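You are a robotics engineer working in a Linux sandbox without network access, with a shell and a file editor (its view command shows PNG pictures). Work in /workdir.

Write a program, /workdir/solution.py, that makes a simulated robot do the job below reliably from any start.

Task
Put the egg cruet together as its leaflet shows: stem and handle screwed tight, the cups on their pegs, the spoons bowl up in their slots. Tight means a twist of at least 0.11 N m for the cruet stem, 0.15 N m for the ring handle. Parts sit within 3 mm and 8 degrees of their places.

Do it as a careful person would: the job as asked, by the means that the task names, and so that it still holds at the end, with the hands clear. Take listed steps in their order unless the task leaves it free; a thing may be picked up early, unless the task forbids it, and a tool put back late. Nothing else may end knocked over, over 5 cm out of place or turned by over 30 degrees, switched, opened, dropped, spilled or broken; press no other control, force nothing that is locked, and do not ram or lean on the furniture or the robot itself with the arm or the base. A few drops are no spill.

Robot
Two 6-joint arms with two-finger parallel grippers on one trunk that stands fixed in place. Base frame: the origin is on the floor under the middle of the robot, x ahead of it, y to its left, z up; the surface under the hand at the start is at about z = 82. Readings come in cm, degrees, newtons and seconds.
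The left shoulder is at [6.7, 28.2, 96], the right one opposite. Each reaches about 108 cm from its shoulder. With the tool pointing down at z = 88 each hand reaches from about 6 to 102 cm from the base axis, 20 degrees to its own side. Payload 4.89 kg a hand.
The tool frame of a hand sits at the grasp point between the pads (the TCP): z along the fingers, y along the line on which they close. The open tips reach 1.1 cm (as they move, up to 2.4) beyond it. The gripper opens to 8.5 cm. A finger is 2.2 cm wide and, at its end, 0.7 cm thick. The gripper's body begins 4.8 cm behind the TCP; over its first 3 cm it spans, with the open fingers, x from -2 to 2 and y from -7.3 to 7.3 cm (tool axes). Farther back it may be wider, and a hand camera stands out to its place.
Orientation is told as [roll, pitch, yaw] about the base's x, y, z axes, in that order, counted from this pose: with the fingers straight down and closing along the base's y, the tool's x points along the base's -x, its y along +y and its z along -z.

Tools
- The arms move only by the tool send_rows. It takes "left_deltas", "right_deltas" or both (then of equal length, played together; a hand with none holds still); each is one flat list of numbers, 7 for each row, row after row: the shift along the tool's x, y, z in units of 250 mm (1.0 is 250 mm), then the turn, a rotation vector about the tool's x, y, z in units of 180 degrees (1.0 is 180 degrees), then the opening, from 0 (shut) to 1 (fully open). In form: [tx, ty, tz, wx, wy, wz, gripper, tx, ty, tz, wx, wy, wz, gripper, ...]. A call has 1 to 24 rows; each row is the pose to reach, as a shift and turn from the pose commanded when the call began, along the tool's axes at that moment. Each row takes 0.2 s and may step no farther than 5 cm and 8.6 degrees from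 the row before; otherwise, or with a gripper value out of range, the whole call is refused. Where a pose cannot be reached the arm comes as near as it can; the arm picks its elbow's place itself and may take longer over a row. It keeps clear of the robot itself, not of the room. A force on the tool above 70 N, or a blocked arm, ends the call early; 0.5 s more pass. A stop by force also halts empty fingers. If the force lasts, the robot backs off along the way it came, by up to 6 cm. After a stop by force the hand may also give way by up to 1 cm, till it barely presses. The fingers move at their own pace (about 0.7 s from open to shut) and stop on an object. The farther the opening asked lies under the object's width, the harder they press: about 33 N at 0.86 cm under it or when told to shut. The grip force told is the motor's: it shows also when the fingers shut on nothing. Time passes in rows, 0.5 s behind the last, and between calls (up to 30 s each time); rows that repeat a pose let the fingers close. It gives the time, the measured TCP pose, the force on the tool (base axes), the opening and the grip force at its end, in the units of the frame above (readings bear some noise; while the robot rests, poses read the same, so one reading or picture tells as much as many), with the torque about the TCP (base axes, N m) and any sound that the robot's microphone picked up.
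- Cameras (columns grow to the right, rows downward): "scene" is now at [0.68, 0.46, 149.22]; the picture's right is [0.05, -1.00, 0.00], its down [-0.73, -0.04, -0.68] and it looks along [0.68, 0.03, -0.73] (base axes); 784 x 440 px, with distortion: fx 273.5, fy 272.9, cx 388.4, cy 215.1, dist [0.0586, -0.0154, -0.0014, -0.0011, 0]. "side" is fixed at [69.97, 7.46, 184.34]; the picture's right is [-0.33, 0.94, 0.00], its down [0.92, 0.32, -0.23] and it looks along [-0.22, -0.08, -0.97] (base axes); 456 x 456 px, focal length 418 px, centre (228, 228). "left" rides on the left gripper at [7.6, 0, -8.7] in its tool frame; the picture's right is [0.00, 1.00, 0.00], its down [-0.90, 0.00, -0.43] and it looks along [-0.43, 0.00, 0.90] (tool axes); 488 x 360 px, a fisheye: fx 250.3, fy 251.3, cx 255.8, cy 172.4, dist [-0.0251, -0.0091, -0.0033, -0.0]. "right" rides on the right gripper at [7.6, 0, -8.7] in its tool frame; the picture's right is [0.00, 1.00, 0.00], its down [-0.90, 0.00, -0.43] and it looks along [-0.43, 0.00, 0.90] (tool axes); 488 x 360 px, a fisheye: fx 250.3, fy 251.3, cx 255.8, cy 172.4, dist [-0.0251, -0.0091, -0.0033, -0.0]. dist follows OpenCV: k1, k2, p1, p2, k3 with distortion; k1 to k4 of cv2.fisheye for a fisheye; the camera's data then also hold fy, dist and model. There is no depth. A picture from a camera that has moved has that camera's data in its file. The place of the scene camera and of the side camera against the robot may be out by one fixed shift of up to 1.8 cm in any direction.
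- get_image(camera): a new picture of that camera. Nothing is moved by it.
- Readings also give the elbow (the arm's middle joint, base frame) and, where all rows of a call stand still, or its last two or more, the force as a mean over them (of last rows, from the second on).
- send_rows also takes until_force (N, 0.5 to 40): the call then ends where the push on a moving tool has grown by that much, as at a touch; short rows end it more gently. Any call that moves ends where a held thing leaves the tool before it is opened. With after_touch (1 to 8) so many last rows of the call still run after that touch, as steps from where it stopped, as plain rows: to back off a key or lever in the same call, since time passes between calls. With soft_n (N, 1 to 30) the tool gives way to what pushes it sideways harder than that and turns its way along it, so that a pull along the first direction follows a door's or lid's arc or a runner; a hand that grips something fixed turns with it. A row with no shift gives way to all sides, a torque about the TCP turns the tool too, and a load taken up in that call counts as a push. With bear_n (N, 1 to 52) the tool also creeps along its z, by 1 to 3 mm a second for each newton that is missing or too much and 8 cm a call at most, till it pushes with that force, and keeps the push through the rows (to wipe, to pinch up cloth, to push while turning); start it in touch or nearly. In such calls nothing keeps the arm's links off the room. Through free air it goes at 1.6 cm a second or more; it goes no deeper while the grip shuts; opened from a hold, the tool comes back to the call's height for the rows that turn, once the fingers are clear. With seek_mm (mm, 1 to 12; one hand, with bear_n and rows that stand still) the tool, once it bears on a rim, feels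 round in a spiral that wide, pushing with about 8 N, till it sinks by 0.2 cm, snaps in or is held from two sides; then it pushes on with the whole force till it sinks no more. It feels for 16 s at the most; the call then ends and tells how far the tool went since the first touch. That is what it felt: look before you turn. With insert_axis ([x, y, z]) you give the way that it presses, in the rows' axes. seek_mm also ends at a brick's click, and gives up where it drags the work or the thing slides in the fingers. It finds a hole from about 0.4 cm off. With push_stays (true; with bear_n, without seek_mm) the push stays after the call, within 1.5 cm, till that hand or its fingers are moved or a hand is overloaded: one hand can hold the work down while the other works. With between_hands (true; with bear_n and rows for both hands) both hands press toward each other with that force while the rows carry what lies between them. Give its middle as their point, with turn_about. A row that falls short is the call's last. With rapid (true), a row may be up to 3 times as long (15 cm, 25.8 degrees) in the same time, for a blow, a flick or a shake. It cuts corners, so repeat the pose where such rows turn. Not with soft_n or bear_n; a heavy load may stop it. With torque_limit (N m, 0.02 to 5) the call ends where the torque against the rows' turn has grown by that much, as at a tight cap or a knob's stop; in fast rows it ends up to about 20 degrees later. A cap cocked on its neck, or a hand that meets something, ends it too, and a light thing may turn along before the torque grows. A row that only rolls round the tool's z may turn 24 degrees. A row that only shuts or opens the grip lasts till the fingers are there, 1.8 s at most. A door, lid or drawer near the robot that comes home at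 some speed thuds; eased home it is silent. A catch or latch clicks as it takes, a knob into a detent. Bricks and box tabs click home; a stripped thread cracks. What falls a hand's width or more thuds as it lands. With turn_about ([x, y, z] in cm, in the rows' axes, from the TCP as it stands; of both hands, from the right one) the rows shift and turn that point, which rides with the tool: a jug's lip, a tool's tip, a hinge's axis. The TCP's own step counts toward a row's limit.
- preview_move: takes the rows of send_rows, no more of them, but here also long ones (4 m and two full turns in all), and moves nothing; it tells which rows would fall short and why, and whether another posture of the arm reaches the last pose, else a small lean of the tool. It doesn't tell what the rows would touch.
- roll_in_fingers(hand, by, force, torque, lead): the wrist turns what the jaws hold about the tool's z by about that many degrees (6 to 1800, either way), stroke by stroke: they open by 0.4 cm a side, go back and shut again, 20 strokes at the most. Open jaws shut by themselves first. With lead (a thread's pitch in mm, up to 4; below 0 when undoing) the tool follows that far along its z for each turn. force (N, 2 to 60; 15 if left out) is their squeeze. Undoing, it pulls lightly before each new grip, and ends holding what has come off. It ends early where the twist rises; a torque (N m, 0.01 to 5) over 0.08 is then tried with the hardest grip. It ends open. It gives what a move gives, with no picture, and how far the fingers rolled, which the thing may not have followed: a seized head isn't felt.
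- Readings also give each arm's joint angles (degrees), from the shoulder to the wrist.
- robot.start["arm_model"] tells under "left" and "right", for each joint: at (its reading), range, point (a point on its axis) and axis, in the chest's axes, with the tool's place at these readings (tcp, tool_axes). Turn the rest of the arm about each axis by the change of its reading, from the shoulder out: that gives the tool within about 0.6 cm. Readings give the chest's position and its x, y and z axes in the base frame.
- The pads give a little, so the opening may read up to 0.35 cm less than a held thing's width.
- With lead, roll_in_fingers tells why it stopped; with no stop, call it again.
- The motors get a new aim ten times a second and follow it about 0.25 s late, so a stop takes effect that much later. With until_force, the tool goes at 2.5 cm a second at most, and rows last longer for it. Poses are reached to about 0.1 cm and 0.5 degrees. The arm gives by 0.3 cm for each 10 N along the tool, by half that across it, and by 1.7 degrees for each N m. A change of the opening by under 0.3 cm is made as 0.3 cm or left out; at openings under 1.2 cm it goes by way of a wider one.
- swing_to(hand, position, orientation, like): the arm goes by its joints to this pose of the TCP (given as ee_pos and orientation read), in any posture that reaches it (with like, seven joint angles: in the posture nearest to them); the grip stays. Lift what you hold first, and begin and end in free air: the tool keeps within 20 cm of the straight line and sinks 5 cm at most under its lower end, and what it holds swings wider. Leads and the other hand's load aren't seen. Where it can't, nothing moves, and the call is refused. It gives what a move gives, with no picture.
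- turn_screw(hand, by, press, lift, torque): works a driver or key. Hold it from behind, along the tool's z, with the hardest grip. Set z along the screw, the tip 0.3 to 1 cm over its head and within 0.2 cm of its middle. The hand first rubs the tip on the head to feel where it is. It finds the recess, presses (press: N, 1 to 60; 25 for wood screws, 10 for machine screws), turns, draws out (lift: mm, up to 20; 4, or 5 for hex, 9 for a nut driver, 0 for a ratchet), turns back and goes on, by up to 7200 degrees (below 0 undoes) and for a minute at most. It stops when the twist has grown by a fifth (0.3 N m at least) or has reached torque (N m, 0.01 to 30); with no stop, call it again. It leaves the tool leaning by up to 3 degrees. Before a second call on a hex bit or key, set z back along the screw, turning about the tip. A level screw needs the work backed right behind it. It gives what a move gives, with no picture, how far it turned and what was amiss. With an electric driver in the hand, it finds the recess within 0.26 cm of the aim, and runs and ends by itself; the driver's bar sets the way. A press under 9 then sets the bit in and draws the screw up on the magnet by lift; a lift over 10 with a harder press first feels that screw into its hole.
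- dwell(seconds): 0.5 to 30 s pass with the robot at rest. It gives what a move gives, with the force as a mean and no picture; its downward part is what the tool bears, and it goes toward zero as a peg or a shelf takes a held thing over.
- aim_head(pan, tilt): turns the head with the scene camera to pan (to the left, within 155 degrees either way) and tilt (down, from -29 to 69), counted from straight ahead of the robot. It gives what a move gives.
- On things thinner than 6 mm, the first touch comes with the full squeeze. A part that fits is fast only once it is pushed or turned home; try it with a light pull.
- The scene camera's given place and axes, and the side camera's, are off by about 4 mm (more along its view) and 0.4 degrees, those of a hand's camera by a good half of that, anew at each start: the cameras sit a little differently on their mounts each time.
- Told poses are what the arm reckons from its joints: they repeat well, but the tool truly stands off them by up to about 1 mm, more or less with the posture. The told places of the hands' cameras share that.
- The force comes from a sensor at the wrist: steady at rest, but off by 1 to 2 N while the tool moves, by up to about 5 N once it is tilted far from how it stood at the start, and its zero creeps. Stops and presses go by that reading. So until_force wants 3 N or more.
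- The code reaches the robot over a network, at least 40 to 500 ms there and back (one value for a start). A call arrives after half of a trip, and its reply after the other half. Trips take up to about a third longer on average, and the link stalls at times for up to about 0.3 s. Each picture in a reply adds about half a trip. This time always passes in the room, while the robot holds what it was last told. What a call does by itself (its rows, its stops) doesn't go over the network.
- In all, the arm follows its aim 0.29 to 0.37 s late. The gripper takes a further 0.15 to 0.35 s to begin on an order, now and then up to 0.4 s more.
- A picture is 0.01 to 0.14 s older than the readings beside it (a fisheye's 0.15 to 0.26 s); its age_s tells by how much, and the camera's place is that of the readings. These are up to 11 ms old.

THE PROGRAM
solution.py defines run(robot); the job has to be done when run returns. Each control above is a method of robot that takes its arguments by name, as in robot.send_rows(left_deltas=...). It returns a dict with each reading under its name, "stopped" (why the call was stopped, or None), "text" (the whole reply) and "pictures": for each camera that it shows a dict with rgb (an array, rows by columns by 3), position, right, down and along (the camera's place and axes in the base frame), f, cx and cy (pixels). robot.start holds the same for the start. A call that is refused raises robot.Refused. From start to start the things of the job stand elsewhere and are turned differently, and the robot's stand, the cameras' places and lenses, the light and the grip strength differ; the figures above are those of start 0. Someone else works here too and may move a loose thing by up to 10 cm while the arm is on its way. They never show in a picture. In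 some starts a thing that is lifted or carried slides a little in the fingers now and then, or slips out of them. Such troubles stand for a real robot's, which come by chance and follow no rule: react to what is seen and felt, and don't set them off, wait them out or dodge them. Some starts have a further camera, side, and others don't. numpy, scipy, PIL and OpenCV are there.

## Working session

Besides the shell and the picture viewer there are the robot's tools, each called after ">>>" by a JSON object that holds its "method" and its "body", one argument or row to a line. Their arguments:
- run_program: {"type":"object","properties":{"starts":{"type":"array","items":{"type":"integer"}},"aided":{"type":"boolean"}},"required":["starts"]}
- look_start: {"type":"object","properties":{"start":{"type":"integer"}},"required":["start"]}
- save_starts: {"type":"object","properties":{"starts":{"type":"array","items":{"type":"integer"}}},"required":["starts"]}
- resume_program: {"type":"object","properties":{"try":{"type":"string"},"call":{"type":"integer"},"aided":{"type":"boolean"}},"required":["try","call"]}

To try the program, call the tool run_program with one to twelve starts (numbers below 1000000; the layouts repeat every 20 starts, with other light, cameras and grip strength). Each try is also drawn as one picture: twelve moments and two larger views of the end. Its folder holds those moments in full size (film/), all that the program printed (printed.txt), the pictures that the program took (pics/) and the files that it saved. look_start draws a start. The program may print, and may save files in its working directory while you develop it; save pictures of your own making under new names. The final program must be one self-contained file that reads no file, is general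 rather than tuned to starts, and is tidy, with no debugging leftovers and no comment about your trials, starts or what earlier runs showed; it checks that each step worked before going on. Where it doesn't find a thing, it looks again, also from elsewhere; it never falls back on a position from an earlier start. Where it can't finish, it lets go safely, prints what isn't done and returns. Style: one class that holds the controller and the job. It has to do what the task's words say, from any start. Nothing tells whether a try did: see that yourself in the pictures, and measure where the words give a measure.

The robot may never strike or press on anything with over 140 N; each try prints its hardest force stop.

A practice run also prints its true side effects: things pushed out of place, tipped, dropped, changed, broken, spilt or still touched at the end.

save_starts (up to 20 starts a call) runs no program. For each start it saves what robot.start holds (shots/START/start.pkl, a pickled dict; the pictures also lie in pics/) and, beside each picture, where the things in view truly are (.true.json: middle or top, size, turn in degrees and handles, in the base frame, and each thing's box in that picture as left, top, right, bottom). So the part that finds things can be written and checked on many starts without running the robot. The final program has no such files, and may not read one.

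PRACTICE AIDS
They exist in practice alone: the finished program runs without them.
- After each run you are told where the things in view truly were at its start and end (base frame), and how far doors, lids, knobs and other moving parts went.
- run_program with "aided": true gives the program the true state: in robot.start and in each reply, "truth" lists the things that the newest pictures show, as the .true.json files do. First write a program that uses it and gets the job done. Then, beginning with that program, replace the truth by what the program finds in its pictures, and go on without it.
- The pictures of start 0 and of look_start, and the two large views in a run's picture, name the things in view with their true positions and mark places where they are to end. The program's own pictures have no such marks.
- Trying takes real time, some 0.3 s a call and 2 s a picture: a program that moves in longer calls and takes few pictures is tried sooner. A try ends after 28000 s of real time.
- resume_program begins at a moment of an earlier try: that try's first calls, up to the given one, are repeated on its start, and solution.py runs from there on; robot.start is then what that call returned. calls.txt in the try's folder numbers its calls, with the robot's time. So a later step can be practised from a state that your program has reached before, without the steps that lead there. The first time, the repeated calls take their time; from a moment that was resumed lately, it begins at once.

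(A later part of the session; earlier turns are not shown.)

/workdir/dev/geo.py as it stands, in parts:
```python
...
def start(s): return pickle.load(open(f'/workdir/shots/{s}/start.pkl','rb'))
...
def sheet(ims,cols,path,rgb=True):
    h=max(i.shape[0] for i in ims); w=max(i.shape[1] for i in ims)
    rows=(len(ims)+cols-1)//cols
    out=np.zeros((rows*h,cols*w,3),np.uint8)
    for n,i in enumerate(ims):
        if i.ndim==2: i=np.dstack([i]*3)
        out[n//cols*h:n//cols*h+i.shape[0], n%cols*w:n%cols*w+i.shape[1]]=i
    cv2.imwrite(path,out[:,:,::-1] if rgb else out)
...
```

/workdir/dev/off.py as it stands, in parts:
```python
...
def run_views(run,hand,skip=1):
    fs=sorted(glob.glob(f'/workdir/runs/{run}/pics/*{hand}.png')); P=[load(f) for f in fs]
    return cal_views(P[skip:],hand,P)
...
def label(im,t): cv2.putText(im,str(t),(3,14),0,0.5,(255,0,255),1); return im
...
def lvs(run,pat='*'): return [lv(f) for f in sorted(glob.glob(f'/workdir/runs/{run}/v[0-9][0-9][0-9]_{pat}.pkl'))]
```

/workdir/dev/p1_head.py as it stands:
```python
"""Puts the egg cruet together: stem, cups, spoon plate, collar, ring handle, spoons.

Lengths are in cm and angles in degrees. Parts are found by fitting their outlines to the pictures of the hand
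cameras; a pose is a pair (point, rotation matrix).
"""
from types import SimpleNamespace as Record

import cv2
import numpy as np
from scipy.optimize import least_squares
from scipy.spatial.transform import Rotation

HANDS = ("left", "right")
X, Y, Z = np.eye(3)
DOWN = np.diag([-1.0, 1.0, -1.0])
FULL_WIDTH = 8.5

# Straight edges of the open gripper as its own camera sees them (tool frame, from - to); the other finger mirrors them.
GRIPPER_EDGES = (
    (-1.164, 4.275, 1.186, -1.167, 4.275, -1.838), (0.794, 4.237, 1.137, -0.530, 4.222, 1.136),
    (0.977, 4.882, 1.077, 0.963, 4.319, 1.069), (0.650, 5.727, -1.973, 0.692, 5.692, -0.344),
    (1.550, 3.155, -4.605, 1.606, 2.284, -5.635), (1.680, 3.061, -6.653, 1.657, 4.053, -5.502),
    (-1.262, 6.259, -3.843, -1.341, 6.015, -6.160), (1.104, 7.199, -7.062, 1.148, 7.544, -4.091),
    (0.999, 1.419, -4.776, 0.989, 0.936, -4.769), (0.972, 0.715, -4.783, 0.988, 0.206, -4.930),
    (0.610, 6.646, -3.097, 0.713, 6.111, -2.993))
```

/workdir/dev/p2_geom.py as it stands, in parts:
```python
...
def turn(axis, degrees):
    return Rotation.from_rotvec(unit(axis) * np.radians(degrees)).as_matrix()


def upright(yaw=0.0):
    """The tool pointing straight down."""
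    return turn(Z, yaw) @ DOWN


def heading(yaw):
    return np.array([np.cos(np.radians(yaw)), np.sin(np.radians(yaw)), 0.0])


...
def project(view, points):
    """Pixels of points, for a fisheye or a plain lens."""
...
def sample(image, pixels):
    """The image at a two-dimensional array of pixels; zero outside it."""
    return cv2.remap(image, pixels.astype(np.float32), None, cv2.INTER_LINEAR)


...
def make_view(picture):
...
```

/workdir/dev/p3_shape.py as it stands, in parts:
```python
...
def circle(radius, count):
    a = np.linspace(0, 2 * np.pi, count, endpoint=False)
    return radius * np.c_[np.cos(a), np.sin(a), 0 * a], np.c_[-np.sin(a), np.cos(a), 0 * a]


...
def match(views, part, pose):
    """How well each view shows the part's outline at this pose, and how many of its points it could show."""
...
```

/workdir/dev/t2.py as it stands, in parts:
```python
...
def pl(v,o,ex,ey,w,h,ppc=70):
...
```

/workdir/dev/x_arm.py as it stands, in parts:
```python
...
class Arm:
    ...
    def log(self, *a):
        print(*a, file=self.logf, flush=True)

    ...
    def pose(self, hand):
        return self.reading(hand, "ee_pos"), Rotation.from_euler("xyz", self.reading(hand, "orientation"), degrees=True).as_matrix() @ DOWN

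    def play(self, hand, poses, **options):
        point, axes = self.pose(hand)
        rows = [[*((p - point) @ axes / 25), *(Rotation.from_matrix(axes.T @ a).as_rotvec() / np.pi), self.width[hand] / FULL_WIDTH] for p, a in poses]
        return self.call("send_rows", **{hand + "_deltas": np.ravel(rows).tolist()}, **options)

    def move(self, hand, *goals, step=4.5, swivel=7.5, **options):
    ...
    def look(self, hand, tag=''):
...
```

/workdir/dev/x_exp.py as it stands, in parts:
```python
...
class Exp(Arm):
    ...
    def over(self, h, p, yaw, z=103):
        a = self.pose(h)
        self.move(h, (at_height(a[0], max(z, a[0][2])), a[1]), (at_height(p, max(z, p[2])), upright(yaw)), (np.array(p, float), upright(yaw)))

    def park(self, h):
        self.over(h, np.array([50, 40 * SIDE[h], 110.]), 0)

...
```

```bash
cd /workdir/runs; for s in 17; do cat 012_start$s/log.txt | sed 's/ left \[/ [/; s/the force on the tool changed.*//' | grep -v '^STOP\|^goal\|^rel' | cut -c1-190; done
```

```text
variant 0 [56.5, 30.6, 88.6]
mount left 0.9294117647058824 [ 7.48  0.1  -8.77]
base [68.97 -5.73 83.32] 36.06444669080693 0.9233451790720539
locate stem [56.5  30.58 82.92] 0.0 1.0106512453296113
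shut t 22.2 [56.48, 30.58, 90.17] [0.4, -0.1, 0.4] F [-0.2, -0.2, 0.2] T [0.03, -0.07, 0.02] w 2.09 25.0
inhand stem_shut [-0.05 -0.02 -0.  ] 0.8716393949883742
hover t 27.1 [68.93, -5.68, 93.68] [0.0, 0.0, 70.0] F [0.2, -0.1, -0.9] T [0.05, -0.01, 0.01] w 2.09 25.2
inhand stem_hover [-0.06 -0.03 -0.  ] 0.8025283032599286
touch t 29.3 [68.91, -5.7, 92.13] [-0.2, -0.1, 70.0] F [0.0, -0.2, 1.3] T [0.05, 0.0, 0.02] w 2.09 25.1
left over [-0.01  0.03  0.36]
roll None t 34.2 [68.98, -5.65, 92.08] [0.1, -0.1, -110.3] F [2.2, 1.7, 2.0] T [0.1, -0.03, 0.02] w 2.09 24.9
roll None t 38.1 [68.9, -5.74, 91.88] [0.2, 0.0, 69.9] F [-0.4, -0.4, 0.1] T [0.06, -0.09, 0.02] w 3.19 0.1
roll None t 43.0 [68.96, -5.59, 91.87] [0.2, 0.2, -110.0] F [1.6, 4.5, 3.9] T [0.07, -0.06, 0.04] w 2.09 24.9
roll None t 47.0 [68.9, -5.76, 91.71] [-0.2, -0.1, 70.0] F [-0.1, -0.1, 0.0] T [0.01, -0.04, -0.03] w 3.19 0.0
roll stopped in row 15 (left hand): the torque grew by the amount asked; th t 54.2 [68.96, -5.57, 91.69] [0.0, 0.2, -97.8] F [0.2, 0.4, 0.8] T [-0.01, -0.02, -0.01] w 2.09 24.7
TRUE cruet stem [68.9, -5.7, 90.5] 179.0 0 [84.8, 96.3]
roll None t 59.8 [68.99, -5.59, 91.69] [0.0, 0.2, -121.7] F [-0.1, -0.4, 0.6] T [0.06, -0.08, 0.01] w 2.09 25.1
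TRUE cruet stem [68.9, -5.7, 90.5] 155.0 0 [84.8, 96.3]
locate plate [59.66 11.69 82.92] -52.66362863244948 0.9450353452672557
shut t 74.9 [59.63, 11.74, 85.75] [-0.3, 0.4, -0.5] F [-0.7, 0.1, 1.0] T [-0.03, -0.09, 0.01] w 2.35 24.1
inhand plate_shut [0.03 0.03 0.  ] 0.9455223225116806
hover t 78.7 [69.0, -5.72, 99.44] [0.3, -0.3, -1.9] F [-0.4, -0.5, -0.2] T [0.06, -0.06, 0.01] w 2.35 25.1
inhand plate_hover [0.03 0.05 0.  ] 0.8254642139250559
touch t 82.8 [68.89, -5.68, 95.13] [0.3, 0.2, -1.9] F [-0.2, 0.3, 0.7] T [-0.03, -0.05, 0.01] w 2.35 25.0
left over [-0.03  0.01  0.28]
TRUE slotted spoon plate [68.9, -5.7, 93.1] -84.0 0 [92.3, 93.9]
locate collar [60.29 26.81 83.01] 0.0 0.9621358521037188
shut t 95.0 [60.31, 26.84, 85.53] [0.2, 0.0, -0.1] F [0.1, 0.1, 0.7] T [-0.01, -0.01, 0.04] w 2.09 24.7
inhand collar_shut [0.13 0.04 0.  ] 0.8184993707925058
hover t 99.4 [69.0, -5.69, 99.15] [-0.1, -0.2, 0.0] F [-0.3, -0.5, 0.0] T [0.05, -0.05, 0.02] w 2.09 25.0
inhand collar_hover [ 0.14  0.04 -0.  ] 0.9280197280373693
touch t 102.5 [69.0, -5.71, 96.48] [-0.1, 0.2, 0.0] F [-0.5, -0.5, 1.4] T [0.03, -0.06, 0.01] w 2.09 24.8
left over [ 0.01 -0.02  0.34]
TRUE gilt collar [69.0, -5.7, 94.6] -62.0 0 [93.9, 95.3]
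locate handle [57.93 20.21 82.71] -81.75435580570583 0.7319514250832858
shut t 115.8 [57.92, 20.31, 88.68] [0.0, -0.4, 98.3] F [0.2, -0.4, 0.6] T [0.06, 0.01, 0.01] w 0.73 24.9
inhand handle_shut [-0.04  0.06  0.  ] 0.6841392866239436
hover t 119.9 [68.99, -5.54, 102.55] [0.4, -0.1, 69.9] F [0.0, -0.4, -0.5] T [0.05, -0.04, 0.02] w 0.73 24.8
inhand handle_hover [-0.13  0.06  0.  ] 0.8181702439911955
touch t 121.9 [69.01, -5.62, 101.28] [-0.1, -0.3, 70.4] F [-2.7, -0.3, 1.1] T [0.08, 0.02, -0.01] w 0.73 24.8
left over [-0.01 -0.03  0.28]
roll None t 128.1 [68.97, -5.7, 101.26] [0.1, -0.3, -110.2] F [-3.5, -2.2, 4.8] T [-0.16, -0.05, 0.01] w 0.73 24.6
roll None t 132.2 [69.06, -5.62, 101.07] [-0.2, -0.1, 70.4] F [0.1, -0.4, 0.2] T [0.06, 0.01, 0.0] w 5.04 0.0
roll None t 139.5 [68.96, -5.73, 101.01] [0.2, -0.3, -109.8] F [-3.9, -1.9, 3.3] T [-0.1, -0.01, 0.01] w 0.73 24.5
roll None t 144.2 [69.06, -5.64, 100.82] [-0.2, -0.2, 70.3] F [0.2, -0.4, -0.1] T [0.06, 0.03, 0.01] w 4.99 0.0
roll None t 151.1 [68.97, -5.71, 100.74] [0.2, -0.4, -109.7] F [-3.7, -2.1, 4.4] T [0.01, -0.03, 0.01] w 0.73 25.1
roll None t 155.2 [69.06, -5.63, 100.52] [-0.1, -0.1, 70.3] F [-0.4, -0.8, 0.2] T [0.15, -0.08, 0.01] w 4.95 0.2
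roll None t 162.7 [68.94, -5.75, 100.48] [0.0, -0.3, -109.7] F [-3.7, -2.4, 3.4] T [-0.07, 0.03, 0.05] w 0.73 25.0
roll None t 167.4 [69.06, -5.64, 100.24] [-0.2, 0.1, 70.4] F [-0.3, -0.5, 0.3] T [0.06, -0.05, 0.02] w 4.95 0.1
roll None t 173.1 [68.96, -5.72, 100.2] [-0.1, -0.1, -109.9] F [-3.6, -1.8, 5.3] T [0.08, -0.01, 0.04] w 0.77 23.9
roll None t 177.2 [69.03, -5.65, 99.9] [0.1, 0.0, 70.3] F [-0.3, -0.4, 0.3] T [0.06, -0.07, 0.01] w 4.99 0.1
roll None t 182.7 [68.98, -5.7, 99.85] [0.1, -0.3, -109.9] F [-4.0, -1.6, 3.4] T [0.08, 0.05, 0.03] w 0.77 24.7
roll None t 187.1 [69.03, -5.63, 99.62] [-0.2, 0.1, 70.2] F [0.2, 0.1, 0.3] T [-0.02, 0.01, 0.01] w 4.99 0.1
roll None t 193.4 [68.98, -5.72, 99.53] [0.0, -0.3, -109.9] F [-4.0, -2.4, 3.8] T [0.13, -0.03, 0.01] w 0.77 24.6
roll None t 197.5 [69.03, -5.64, 99.31] [-0.1, 0.1, 70.4] F [-0.2, -0.8, 0.4] T [0.07, -0.03, 0.01] w 5.04 0.1
roll stopped in row 3 (left hand): the torque grew by the amount asked; the t 200.4 [68.98, -5.62, 99.45] [-0.1, 0.1, 48.9] F [-0.6, -0.2, 1.0] T [0.03, -0.05, -0.03] w 0.77 24.6
TRUE ring handle [68.9, -5.7, 98.1] 49.0 0 [95.2, 101.0]
roll None t 205.9 [68.98, -5.64, 99.45] [-0.1, 0.0, 25.1] F [0.0, -0.2, -0.4] T [0.03, -0.02, 0.03] w 0.77 24.5
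TRUE ring handle [68.9, -5.7, 98.1] 25.0 0 [95.2, 101.0]
TRUE slotted spoon plate [68.9, -5.7, 92.9] 135.0 0 [92.1, 93.7]
TRUE cruet stem [68.9, -5.7, 90.4] 14.0 0 [84.6, 96.1]
plate [68.92 -5.69 91.98] 43.98982757193579 0.5649289531234892 pegs 36.06444669080693
spoon [68.6, 11.0, 88.6] [68.53 11.03 83.6 ] [-0.02 -0.    1.  ] 1.0156047196013196
[-0.44  0.05  9.82]
inhand spoon_up [-0.02 -0.    0.  ] 1.3458620496593388
inhand spoon_hover [-0.03 -0.    0.  ] 0.8906368655499949
touch t 236.7 [64.9, -4.54, 95.62] [0.3, -0.3, -15.9] F [-0.5, -0.7, 1.2] T [0.11, -0.08, 0.0] w 1.96 24.7
left over [0.06 0.03 0.17]
TRUE egg spoon [65.4, -4.7, 91.0] -105.0 0 [85.9, 96.0]
seat [65.27 -4.64 92.28] 163.9898275719358
spoon [68.1, 15.0, 88.6] [68.07 15.02 83.32] [-0.01 -0.    1.  ] 0.9122141661473335
[-0.4  -0.01  9.73]
inhand spoon_up [-0.13  0.02  0.  ] 0.8432170418004614
inhand spoon_hover [-0.08  0.02 -0.  ] 0.8716577391787327
touch t 255.7 [65.88, -8.6, 95.25] [0.3, 0.2, 44.3] F [0.0, -0.9, 0.7] T [0.13, -0.04, 0.04] w 1.96 24.7
left over [-0.02 -0.   -0.11]
TRUE egg spoon [66.1, -8.3, 91.0] -45.0 0 [85.9, 96.0]
seat [66.19 -8.33 92.28] 223.9898275719358
spoon [67.6, 19.0, 88.6] [67.52 18.96 83.54] [-0.01 -0.    1.  ] 0.8861693665483072
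[-0.37  0.11  9.7 ]
inhand spoon_up [-0.04 -0.05 -0.  ] 0.8700247020071966
inhand spoon_hover [-0.22  0.16  0.  ] 0.28975887060849465
touch t 276.3 [69.97, -9.69, 95.11] [-0.1, 0.1, 104.1] F [-0.2, -1.8, 0.6] T [0.2, -0.04, 0.02] w 1.96 25.1
left over [-0.06  0.03 -0.23]
TRUE egg spoon [66.1, -8.4, 91.0] -45.0 3 [85.9, 96.0]
seat [69.84 -9.38 92.28] 283.9898275719358
roll None t 287.1 [68.96, -5.66, 99.45] [-0.1, 0.1, 21.0] F [0.3, -1.0, 2.8] T [0.17, -0.03, 0.02] w 0.77 24.4
roll None t 288.2 [68.96, -5.66, 99.44] [-0.1, 0.1, 17.0] F [0.3, -0.7, 3.0] T [0.12, 0.0, 0.03] w 0.77 24.8
roll None t 289.2 [68.96, -5.66, 99.44] [-0.1, 0.1, 12.9] F [0.3, -1.1, 2.9] T [0.2, -0.02, 0.02] w 0.77 25.0
roll None t 290.2 [68.96, -5.66, 99.44] [-0.1, 0.1, 8.8] F [0.8, -0.7, 2.7] T [0.14, 0.07, 0.03] w 0.77 24.8
roll None t 291.3 [68.96, -5.66, 99.44] [-0.1, 0.0, 4.9] F [0.4, -1.0, 2.8] T [0.15, -0.01, 0.04] w 0.77 25.1
roll None t 292.4 [68.96, -5.67, 99.44] [-0.1, 0.0, 0.8] F [0.6, -1.0, 2.8] T [0.15, 0.03, 0.07] w 0.77 25.0
roll None t 293.4 [68.96, -5.67, 99.43] [-0.1, 0.0, -3.2] F [0.3, -1.3, 2.1] T [0.2, -0.03, 0.03] w 0.77 25.1
roll None t 294.4 [68.95, -5.67, 99.43] [-0.1, 0.0, -6.8] F [0.7, -1.1, 2.9] T [0.17, 0.03, 0.05] w 0.77 24.3
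roll None t 295.5 [68.95, -5.67, 99.43] [-0.1, -0.1, -10.8] F [0.2, -1.0, 2.8] T [0.15, -0.05, 0.01] w 0.77 24.5
roll None t 296.5 [68.95, -5.67, 99.43] [-0.1, -0.1, -14.9] F [0.4, -0.9, 3.2] T [0.1, -0.01, 0.05] w 0.77 25.1
roll None t 297.6 [68.95, -5.67, 99.43] [-0.1, -0.1, -18.9] F [0.9, -1.1, 2.7] T [0.14, 0.06, 0.06] w 0.77 25.4
roll None t 298.6 [68.96, -5.67, 99.42] [-0.1, 0.0, -23.0] F [0.0, -0.5, 2.7] T [0.11, 0.01, 0.03] w 0.77 23.8
roll None t 299.7 [68.95, -5.67, 99.42] [-0.1, 0.0, -27.0] F [0.6, -0.4, 2.5] T [0.08, 0.03, 0.03] w 0.77 24.8
roll None t 300.7 [68.95, -5.67, 99.42] [-0.1, -0.1, -31.0] F [0.1, -1.3, 2.5] T [0.18, -0.08, 0.02] w 0.77 24.8
TRUE slotted spoon plate [68.9, -5.7, 92.9] 133.0 0 [92.1, 93.7]
TRUE cruet stem [68.9, -5.7, 90.4] 14.0 0 [84.6, 96.1]
TRUE ring handle [68.9, -5.7, 98.1] -31.0 0 [95.2, 101.0]
```

```bash
cd /workdir/runs; for s in 9 11; do echo == $s; cat 012_start$s/log.txt | python3 -c "
import sys,re
for l in sys.stdin:
    m=re.match(r'(roll|touch) (.*?)t ([\d.]+) left \[.*?, .*?, (.*?)\] \[.*?, .*?, (.*?)\] F \[(.*?)\] T \[.*?, .*?, (.*?)\] w ([\d.]+)',l)
    if m:
        if float(m[8])<3 : print(m[1][0],'STOP' if 'stopped' in m[2] else '','z',m[4],'yaw',m[5],'Fz',m[6].split(',')[2],'T',m[7],'w',m[8],end=' | ')
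    elif l.startswith(('TRUE','plate','[\'')): print('\n',l.strip()[:110])
"; done
```

```text
== 9
t  z 92.12 yaw 69.8 Fz  0.6 T 0.0 w 2.08 | r  z 92.07 yaw -110.3 Fz  3.6 T 0.02 w 2.08 | r  z 91.83 yaw -110.4 Fz  0.7 T 0.02 w 2.08 | r STOP z 91.82 yaw -35.2 Fz  0.0 T -0.01 w 2.08 | 
 TRUE cruet stem [64.5, -5.4, 90.5] -119.0 0 [84.8, 96.3]
r  z 91.81 yaw -59.3 Fz  -0.1 T 0.03 w 2.08 | 
 TRUE cruet stem [64.5, -5.4, 90.5] -143.0 0 [84.8, 96.3]
t  z 99.02 yaw -0.4 Fz  -0.6 T 0.0 w 2.35 | 
 TRUE slotted spoon plate [64.6, -5.4, 93.1] -82.0 0 [92.3, 93.9]
t  z 98.83 yaw 0.2 Fz  0.0 T 0.0 w 1.99 | 
 TRUE gilt collar [64.5, -5.3, 94.6] -62.0 0 [93.9, 95.3]
t  z 101.45 yaw 69.7 Fz  0.7 T 0.03 w 0.71 | r  z 101.4 yaw -110.0 Fz  1.9 T 0.04 w 0.71 | r  z 101.22 yaw -110.1 Fz  0.1 T 0.02 w 0.71 | r  z 101.19 yaw -110.5 Fz  -0.2 T 0.03 w 0.71 | r  z 101.23 yaw -110.5 Fz  -0.1 T 0.02 w 0.71 | r  z 101.18 yaw -110.3 Fz  -1.1 T 0.03 w 0.71 | r  z 101.2 yaw -110.4 Fz  0.1 T 0.03 w 0.71 | r  z 101.23 yaw -110.6 Fz  -0.3 T 0.04 w 0.71 | r  z 101.24 yaw -110.5 Fz  0.1 T 0.03 w 0.71 | r  z 101.19 yaw -110.4 Fz  -0.7 T 0.03 w 0.71 | r STOP z 101.21 yaw 37.9 Fz  0.2 T -0.06 w 0.71 | 
 TRUE ring handle [64.6, -5.4, 98.0] 38.0 0 [95.1, 100.9]
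r STOP z 101.21 yaw 24.1 Fz  -0.4 T -0.09 w 0.71 | 
 TRUE ring handle [64.6, -5.4, 98.0] 24.0 0 [95.1, 100.9]

 TRUE slotted spoon plate [64.6, -5.4, 92.9] 60.0 0 [92.1, 93.7]

 TRUE cruet stem [64.6, -5.4, 90.4] -1.0 0 [84.6, 96.1]

 plate [64.58 -5.29 91.91] 30.147120266898664 0.527351159147406 pegs 36.657555884620244
t  z 95.52 yaw -29.8 Fz  0.6 T 0.02 w 1.95 | 
 TRUE egg spoon [61.3, -3.4, 91.0] -120.0 0 [85.9, 96.0]
t  z 95.48 yaw 30.6 Fz  0.7 T 0.02 w 1.95 | 
 TRUE egg spoon [61.3, -7.3, 91.0] -60.0 0 [85.9, 96.0]
t  z 102.22 yaw 90.3 Fz  -0.3 T -0.01 w 1.95 | 
 TRUE egg spoon [61.3, -7.3, 91.0] -60.0 0 [85.9, 96.0]
r  z 101.22 yaw 20.3 Fz  0.0 T 0.16 w 0.71 | r  z 101.22 yaw 16.2 Fz  0.5 T 0.17 w 0.71 | r  z 101.21 yaw 12.5 Fz  0.4 T 0.2 w 0.76 | r  z 101.21 yaw 8.3 Fz  0.1 T 0.21 w 0.76 | r  z 101.21 yaw 4.2 Fz  -0.5 T 0.25 w 0.76 | r  z 101.21 yaw 0.3 Fz  -0.3 T 0.29 w 0.76 | r  z 101.21 yaw -3.5 Fz  -0.8 T 0.37 w 0.76 | r  z 101.21 yaw -7.2 Fz  -0.3 T 0.44 w 0.76 | r  z 101.21 yaw -11.1 Fz  -0.4 T 0.46 w 0.76 | r  z 101.21 yaw -15.0 Fz  -0.1 T 0.52 w 0.76 | r  z 101.21 yaw -18.9 Fz  0.2 T 0.6 w 0.76 | r  z 101.21 yaw -22.9 Fz  0.3 T 0.7 w 0.8 | r  z 101.21 yaw -27.1 Fz  -0.3 T 0.61 w 0.8 | r  z 101.21 yaw -31.2 Fz  0.4 T 0.56 w 0.8 | 
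 TRUE slotted spoon plate [64.6, -5.3, 92.9] 41.0 0 [92.1, 93.7]

 TRUE cruet stem [64.6, -5.4, 90.4] -20.0 0 [84.6, 96.1]

 TRUE ring handle [64.6, -5.4, 98.0] -30.0 0 [95.1, 100.9]
== 11
t  z 92.14 yaw 70.0 Fz  -1.3 T 0.0 w 2.09 | r  z 92.09 yaw -110.3 Fz  3.5 T 0.03 w 2.09 | r  z 91.88 yaw -110.2 Fz  3.0 T 0.01 w 2.09 | r  z 91.71 yaw -110.2 Fz  5.0 T 0.02 w 2.09 | r  z 91.52 yaw -110.0 Fz  2.6 T 0.02 w 2.09 | r  z 91.36 yaw -110.2 Fz  2.7 T 0.02 w 2.09 | r  z 91.32 yaw -109.7 Fz  3.2 T 0.01 w 2.04 | r  z 91.3 yaw -109.9 Fz  2.9 T 0.02 w 2.09 | r  z 91.3 yaw -110.0 Fz  3.2 T 0.01 w 2.09 | r  z 91.3 yaw -110.1 Fz  3.0 T 0.01 w 2.09 | r  z 91.3 yaw -110.2 Fz  2.6 T 0.02 w 2.09 | 
 TRUE cruet stem [61.2, -7.2, 90.5] -46.0 0 [84.7, 96.2]
r  z 91.35 yaw 45.6 Fz  5.3 T 0.02 w 2.09 | 
 TRUE cruet stem [61.2, -7.2, 90.4] -70.0 0 [84.7, 96.2]
t  z 95.52 yaw -0.1 Fz  -0.6 T -0.01 w 2.39 | 
 TRUE slotted spoon plate [61.3, -7.2, 93.0] -87.0 0 [92.2, 93.8]
t  z 98.77 yaw -0.1 Fz  0.2 T 0.01 w 2.09 | 
 TRUE gilt collar [61.2, -7.3, 94.5] 58.0 0 [93.8, 95.2]
t  z 101.26 yaw 70.0 Fz  0.4 T 0.01 w 0.71 | r  z 101.21 yaw -109.7 Fz  2.3 T 0.02 w 0.71 | r  z 100.99 yaw -109.8 Fz  4.7 T 0.01 w 0.71 | r  z 100.75 yaw -110.0 Fz  3.5 T 0.03 w 0.71 | r  z 100.47 yaw -110.3 Fz  3.9 T 0.02 w 0.71 | r  z 100.19 yaw -110.2 Fz  4.6 T 0.02 w 0.76 | r  z 100.0 yaw -110.2 Fz  4.0 T 0.01 w 0.76 | r  z 99.72 yaw -110.2 Fz  3.9 T 0.03 w 0.76 | r STOP z 99.51 yaw -35.3 Fz  1.0 T -0.07 w 0.76 | 
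 TRUE ring handle [61.2, -7.2, 98.0] -35.0 0 [95.1, 100.9]
r STOP z 99.51 yaw -52.4 Fz  0.3 T -0.14 w 0.76 | 
 TRUE ring handle [61.2, -7.2, 98.0] -52.0 0 [95.1, 100.9]

 TRUE slotted spoon plate [61.3, -7.2, 92.9] -23.0 0 [92.1, 93.7]

 TRUE cruet stem [61.2, -7.2, 90.4] -6.0 0 [84.6, 96.1]

 plate [61.19 -7.22 92.08] 6.241835570686199 0.5686349840785696 pegs 32.828424503281745
t  z 95.44 yaw -53.8 Fz  1.2 T 0.01 w 1.96 | 
 TRUE egg spoon [58.9, -4.2, 91.0] -144.0 0 [85.9, 96.0]
t  z 95.38 yaw 6.3 Fz  0.7 T 0.0 w 1.96 | 
 TRUE egg spoon [57.4, -7.7, 91.0] -84.0 0 [85.9, 96.0]
t  z 101.4 yaw 66.2 Fz  1.0 T 0.0 w 1.96 | 
 TRUE egg spoon [57.5, -7.8, 91.0] -86.0 0 [85.9, 96.0]
r  z 99.57 yaw 124.0 Fz  0.4 T 0.16 w 0.76 | r  z 99.57 yaw 119.9 Fz  0.2 T 0.18 w 0.76 | r  z 99.57 yaw 115.9 Fz  0.5 T 0.18 w 0.76 | r  z 99.57 yaw 112.1 Fz  0.3 T 0.18 w 0.76 | r  z 99.57 yaw 108.1 Fz  0.3 T 0.24 w 0.76 | r  z 99.56 yaw 104.2 Fz  0.3 T 0.31 w 0.76 | r  z 99.56 yaw 100.2 Fz  0.1 T 0.35 w 0.76 | r  z 99.56 yaw 96.4 Fz  0.4 T 0.41 w 0.76 | r  z 99.56 yaw 92.4 Fz  0.4 T 0.48 w 0.76 | r  z 99.56 yaw 88.5 Fz  0.2 T 0.54 w 0.76 | r  z 99.56 yaw 84.7 Fz  0.3 T 0.65 w 0.8 | r  z 99.56 yaw 80.9 Fz  0.1 T 0.67 w 0.8 | r  z 99.56 yaw 76.7 Fz  0.5 T 0.59 w 0.8 | r  z 99.56 yaw 72.5 Fz  0.8 T 0.5 w 0.8 | 
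 TRUE slotted spoon plate [61.3, -7.2, 92.9] -41.0 0 [92.1, 93.7]

 TRUE cruet stem [61.3, -7.2, 90.4] -24.0 0 [84.6, 96.1]

 TRUE ring handle [61.3, -7.2, 98.0] -106.0 0 [95.1, 100.9]
```

```bash
cd /workdir/dev
cat > e9.py <<'E'
def run(robot):
    b = Exp(robot); h = 'left'; b.park('right')
    c = np.array([60, -5, 104.]); b.over(h, c, 20, 104)
    def go(d, tag, n=1, **kw):
        p, R = b.pose(h); d = np.array(d, float)
        b.play(h, [(p + d[:3] * (i + 1) / n, Rotation.from_rotvec(d[3:] * (i + 1) / n, degrees=True).as_matrix() @ R) for i in range(n)], **kw)
        q, Q = b.pose(h); b.log(tag, d, '->', q - p - d[:3], Rotation.from_matrix(Q @ R.T).as_rotvec(degrees=True) - d[3:])
    for k in range(3): go([0, 0, -1, 0, 0, 0], 'z', 2)
    for ax in (0, 1):
        for s in (1, 1, -1, -1, -1):
            d = np.zeros(6); d[ax] = .05 * s; go(d, 'small')
    for k in range(3): go([0, 0, -.3, 0, 0, 0], 'z')
    for s in (1, 1, -1): go([0, 0, 0, .2 * s, 0, 0], 'rot')
    for k in range(2): go([0, 0, -1.5, 0, 0, 0], 'zf', 4, until_force=5)
    for k in range(2): go([0, 0, 1.5, 0, 0, 0], 'up', 2)
    for k in range(2): go([0, 0, -1.5, 0, 0, 0], 'z', 4)
    go([0, 0, 0, 0, 0, 0], 'still', 3)
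    b.over(h, [45, 0, 104], 0, 104)
    b.move('right', (np.array([45., -24, 112]), turn(X, 85) @ upright(-90))); b.look('right', 'side')
    b.over(h, [45, 0, 104], 90, 104); b.look('right', 'side')
E
./mk.sh p1_head.py p2_geom.py p3_shape.py p4_parts.py x_arm.py x_exp.py e9.py
```

```text
(no output)
```

>>> {"method": "run_program", "body": {
  "starts": [5]
}}

```text
start 5: the program ran to its end; ended at 58 s after 33 calls; force stops 0; side effects: none; picture: runs/013_start5/film.png
truly, at the start (base frame, cm): plated egg cup middle [65.0, -24.5, 85.6], turned -83.0 degrees; plated egg cup middle [65.9, -32.1, 85.6], turned -83.0 degrees; plated egg cup middle [66.9, -39.6, 85.6], turned -83.0 degrees; plated egg cup middle [59.0, -25.3, 85.6], turned -83.0 degrees; plated egg cup middle [60.0, -32.8, 85.6], turned -83.0 degrees; plated egg cup middle [60.9, -40.4, 85.6], turned -83.0 degrees; slotted spoon plate middle [54.0, 11.4, 83.7], turned -87.0 degrees; gilt collar middle [58.8, 23.9, 83.6], turned -113.0 degrees; egg spoon middle [61.9, 30.0, 88.6], turned -87.0 degrees; egg spoon middle [62.1, 26.1, 88.6], turned -87.0 degrees; egg spoon middle [62.3, 22.1, 88.6], turned -87.0 degrees; egg spoon middle [62.5, 18.1, 88.6], turned -87.0 degrees; egg spoon middle [62.7, 14.1, 88.6], turned -87.0 degrees; egg spoon middle [62.9, 10.1, 88.6], turned -87.0 degrees; cruet stem middle [52.3, 30.6, 88.6], turned -87.0 degrees; ring handle middle [50.9, 22.0, 83.8], turned 60.0 degrees
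truly, at the end (base frame, cm): plated egg cup middle [65.0, -24.5, 85.6], turned -83.0 degrees; plated egg cup middle [65.9, -32.1, 85.6], turned -83.0 degrees; plated egg cup middle [66.9, -39.6, 85.6], turned -83.0 degrees; plated egg cup middle [59.0, -25.3, 85.6], turned -83.0 degrees; plated egg cup middle [60.0, -32.8, 85.6], turned -83.0 degrees; plated egg cup middle [60.9, -40.4, 85.6], turned -83.0 degrees; slotted spoon plate middle [54.0, 11.4, 83.7], turned -87.0 degrees; gilt collar middle [58.8, 23.9, 83.6], turned -113.0 degrees; egg spoon middle [61.9, 30.0, 88.6], turned -87.0 degrees; egg spoon middle [62.1, 26.1, 88.6], turned -87.0 degrees; egg spoon middle [62.3, 22.1, 88.6], turned -87.0 degrees; egg spoon middle [62.5, 18.1, 88.6], turned -87.0 degrees; egg spoon middle [62.7, 14.1, 88.6], turned -87.0 degrees; egg spoon middle [62.9, 10.1, 88.6], turned -87.0 degrees; cruet stem middle [52.3, 30.6, 88.6], turned -87.0 degrees; ring handle middle [50.9, 22.0, 83.8], turned 60.0 degrees
```

```bash
cd /workdir/dev; cat ../runs/013_start5/log.txt; cat > t8.py <<'E'
from off import *
from t2 import pl
V=lvs('013_start5','right_side')
ims=[pl(v,np.array([45,0,104.]),X,Z,(-13,13),(-4,28),26) for v in V]
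W=lvs('012_start9','*spoon_done')[1]; T=lvs('012_start9','*top')[1]
ims+=[cv2.resize(W.rgb[40:248,186:326],None,fx=4,fy=4,interpolation=cv2.INTER_CUBIC)]
sheet(ims,3,'../v/a.png')
E
python3 t8.py
```

```text
z [ 0.  0. -1.  0.  0.  0.] -> [0.02 0.04 0.06] [-0.22  0.03  0.  ]
z [ 0.  0. -1.  0.  0.  0.] -> [-0.01 -0.01 -0.06] [0. 0. 0.]
z [ 0.  0. -1.  0.  0.  0.] -> [-0.01  0.01  0.02] [0. 0. 0.]
small [0.05 0.   0.   0.   0.   0.  ] -> [0.06 0.01 0.01] [0. 0. 0.]
small [0.05 0.   0.   0.   0.   0.  ] -> [-0.05  0.    0.  ] [0. 0. 0.]
small [-0.05  0.    0.    0.    0.    0.  ] -> [0.05 0.   0.  ] [0. 0. 0.]
small [-0.05  0.    0.    0.    0.    0.  ] -> [0.05 0.   0.  ] [0. 0. 0.]
small [-0.05  0.    0.    0.    0.    0.  ] -> [-0.04 -0.01 -0.01] [0. 0. 0.]
small [0.   0.05 0.   0.   0.   0.  ] -> [-0.01  0.04  0.  ] [0. 0. 0.]
small [0.   0.05 0.   0.   0.   0.  ] -> [ 0.   -0.05  0.  ] [0. 0. 0.]
small [ 0.   -0.05  0.    0.    0.    0.  ] -> [0.   0.05 0.01] [0. 0. 0.]
small [ 0.   -0.05  0.    0.    0.    0.  ] -> [ 0.01 -0.06 -0.01] [0. 0. 0.]
small [ 0.   -0.05  0.    0.    0.    0.  ] -> [0.01 0.05 0.  ] [0. 0. 0.]
z [ 0.   0.  -0.3  0.   0.   0. ] -> [-0.01  0.01 -0.01] [0. 0. 0.]
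z [ 0.   0.  -0.3  0.   0.   0. ] -> [ 0.01 -0.01 -0.01] [0. 0. 0.]
z [ 0.   0.  -0.3  0.   0.   0. ] -> [-0.01  0.01 -0.02] [0. 0. 0.]
rot [0.  0.  0.  0.2 0.  0. ] -> [0.   0.01 0.  ] [-0.2  0.   0. ]
rot [0.  0.  0.  0.2 0.  0. ] -> [ 0.   -0.01  0.  ] [ 0.24 -0.05  0.  ]
rot [ 0.   0.   0.  -0.2  0.   0. ] -> [0. 0. 0.] [0.2 0.  0. ]
zf [ 0.   0.  -1.5  0.   0.   0. ] -> [-0.02 -0.1   0.03] [0. 0. 0.]
zf [ 0.   0.  -1.5  0.   0.   0. ] -> [0.   0.02 0.01] [0. 0. 0.]
up [0.  0.  1.5 0.  0.  0. ] -> [-0.01  0.    0.06] [0. 0. 0.]
up [0.  0.  1.5 0.  0.  0. ] -> [-0.01 -0.01 -0.04] [0. 0. 0.]
z [ 0.   0.  -1.5  0.   0.   0. ] -> [-0.01  0.02  0.01] [0. 0. 0.]
z [ 0.   0.  -1.5  0.   0.   0. ] -> [ 0.02  0.01 -0.03] [0. 0. 0.]
still [0. 0. 0. 0. 0. 0.] -> [0.   0.   0.02] [0. 0. 0.]
mount right 0.24705882352941178 [ 8.33 -0.05 -8.2 ]
```

View /workdir/v/a.png

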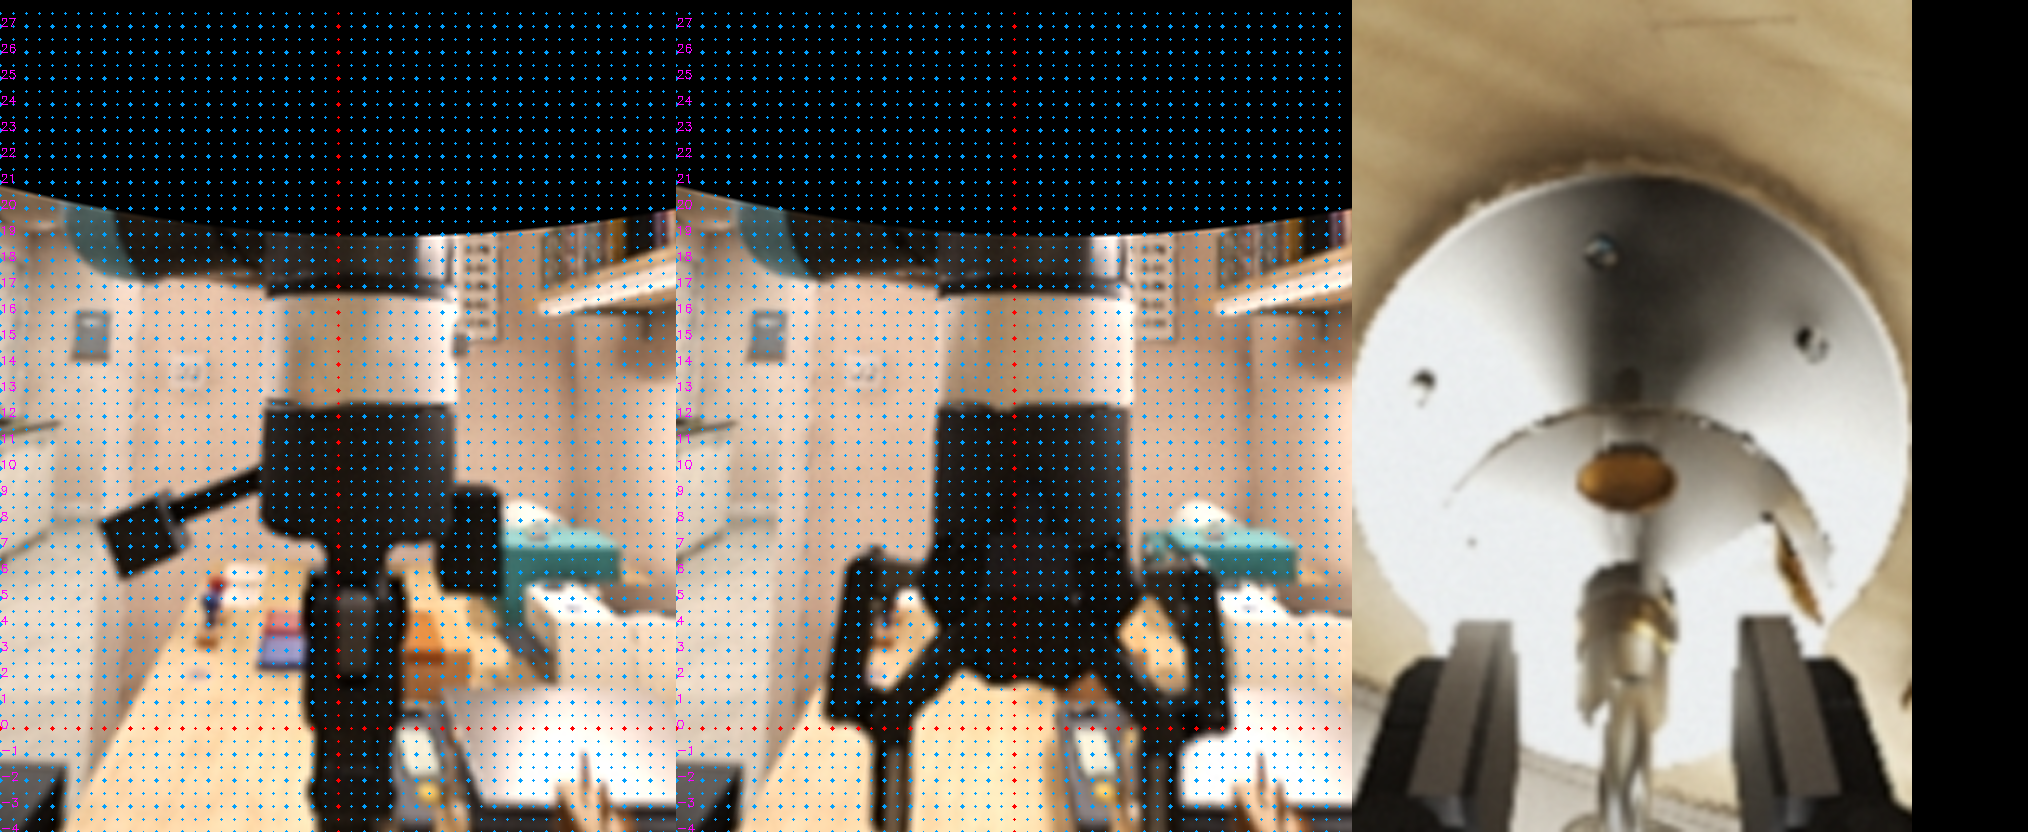

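```bash
cd /workdir/dev
cat > t9.py <<'E'
from off import *
from t2 import pl
B={1:(65.5,-21.7),3:(62.5,-27.4),8:(60.4,-9.4),11:(61.6,-7.6),14:(78.7,-7.3)}
ims=[]
for s,c in B.items():
    p=start(s)['pictures']['scene']; v=make_view(p)
    xs=np.arange(34,-22,-1/7); ys=np.arange(62,-62,-1/7); G=np.stack(np.broadcast_arrays(xs[:,None]+c[0],ys[None]+c[1],82.),-1)
    im=sample(v.rgb,project(v,G))
    for x in range(-20,34,10):
        for y in range(-60,61,10): cv2.circle(im,(int((62-y)*7),int((34-x)*7)),2,(255,0,0),-1)
    cv2.line(im,(0,21*7),(124*7,21*7),(0,0,255),1)
    ims.append(label(im,s))
VL=run_views('004_start9','left')
o=np.array([64.45,21.7,82.9]); a=pl(VL[4],o,heading(-83),Z,(-14,14),(-1,12),30); ims.append(a)
sheet(ims,2,'../v/a.png')
E
python3 t9.py
```

```text
(no output)
```

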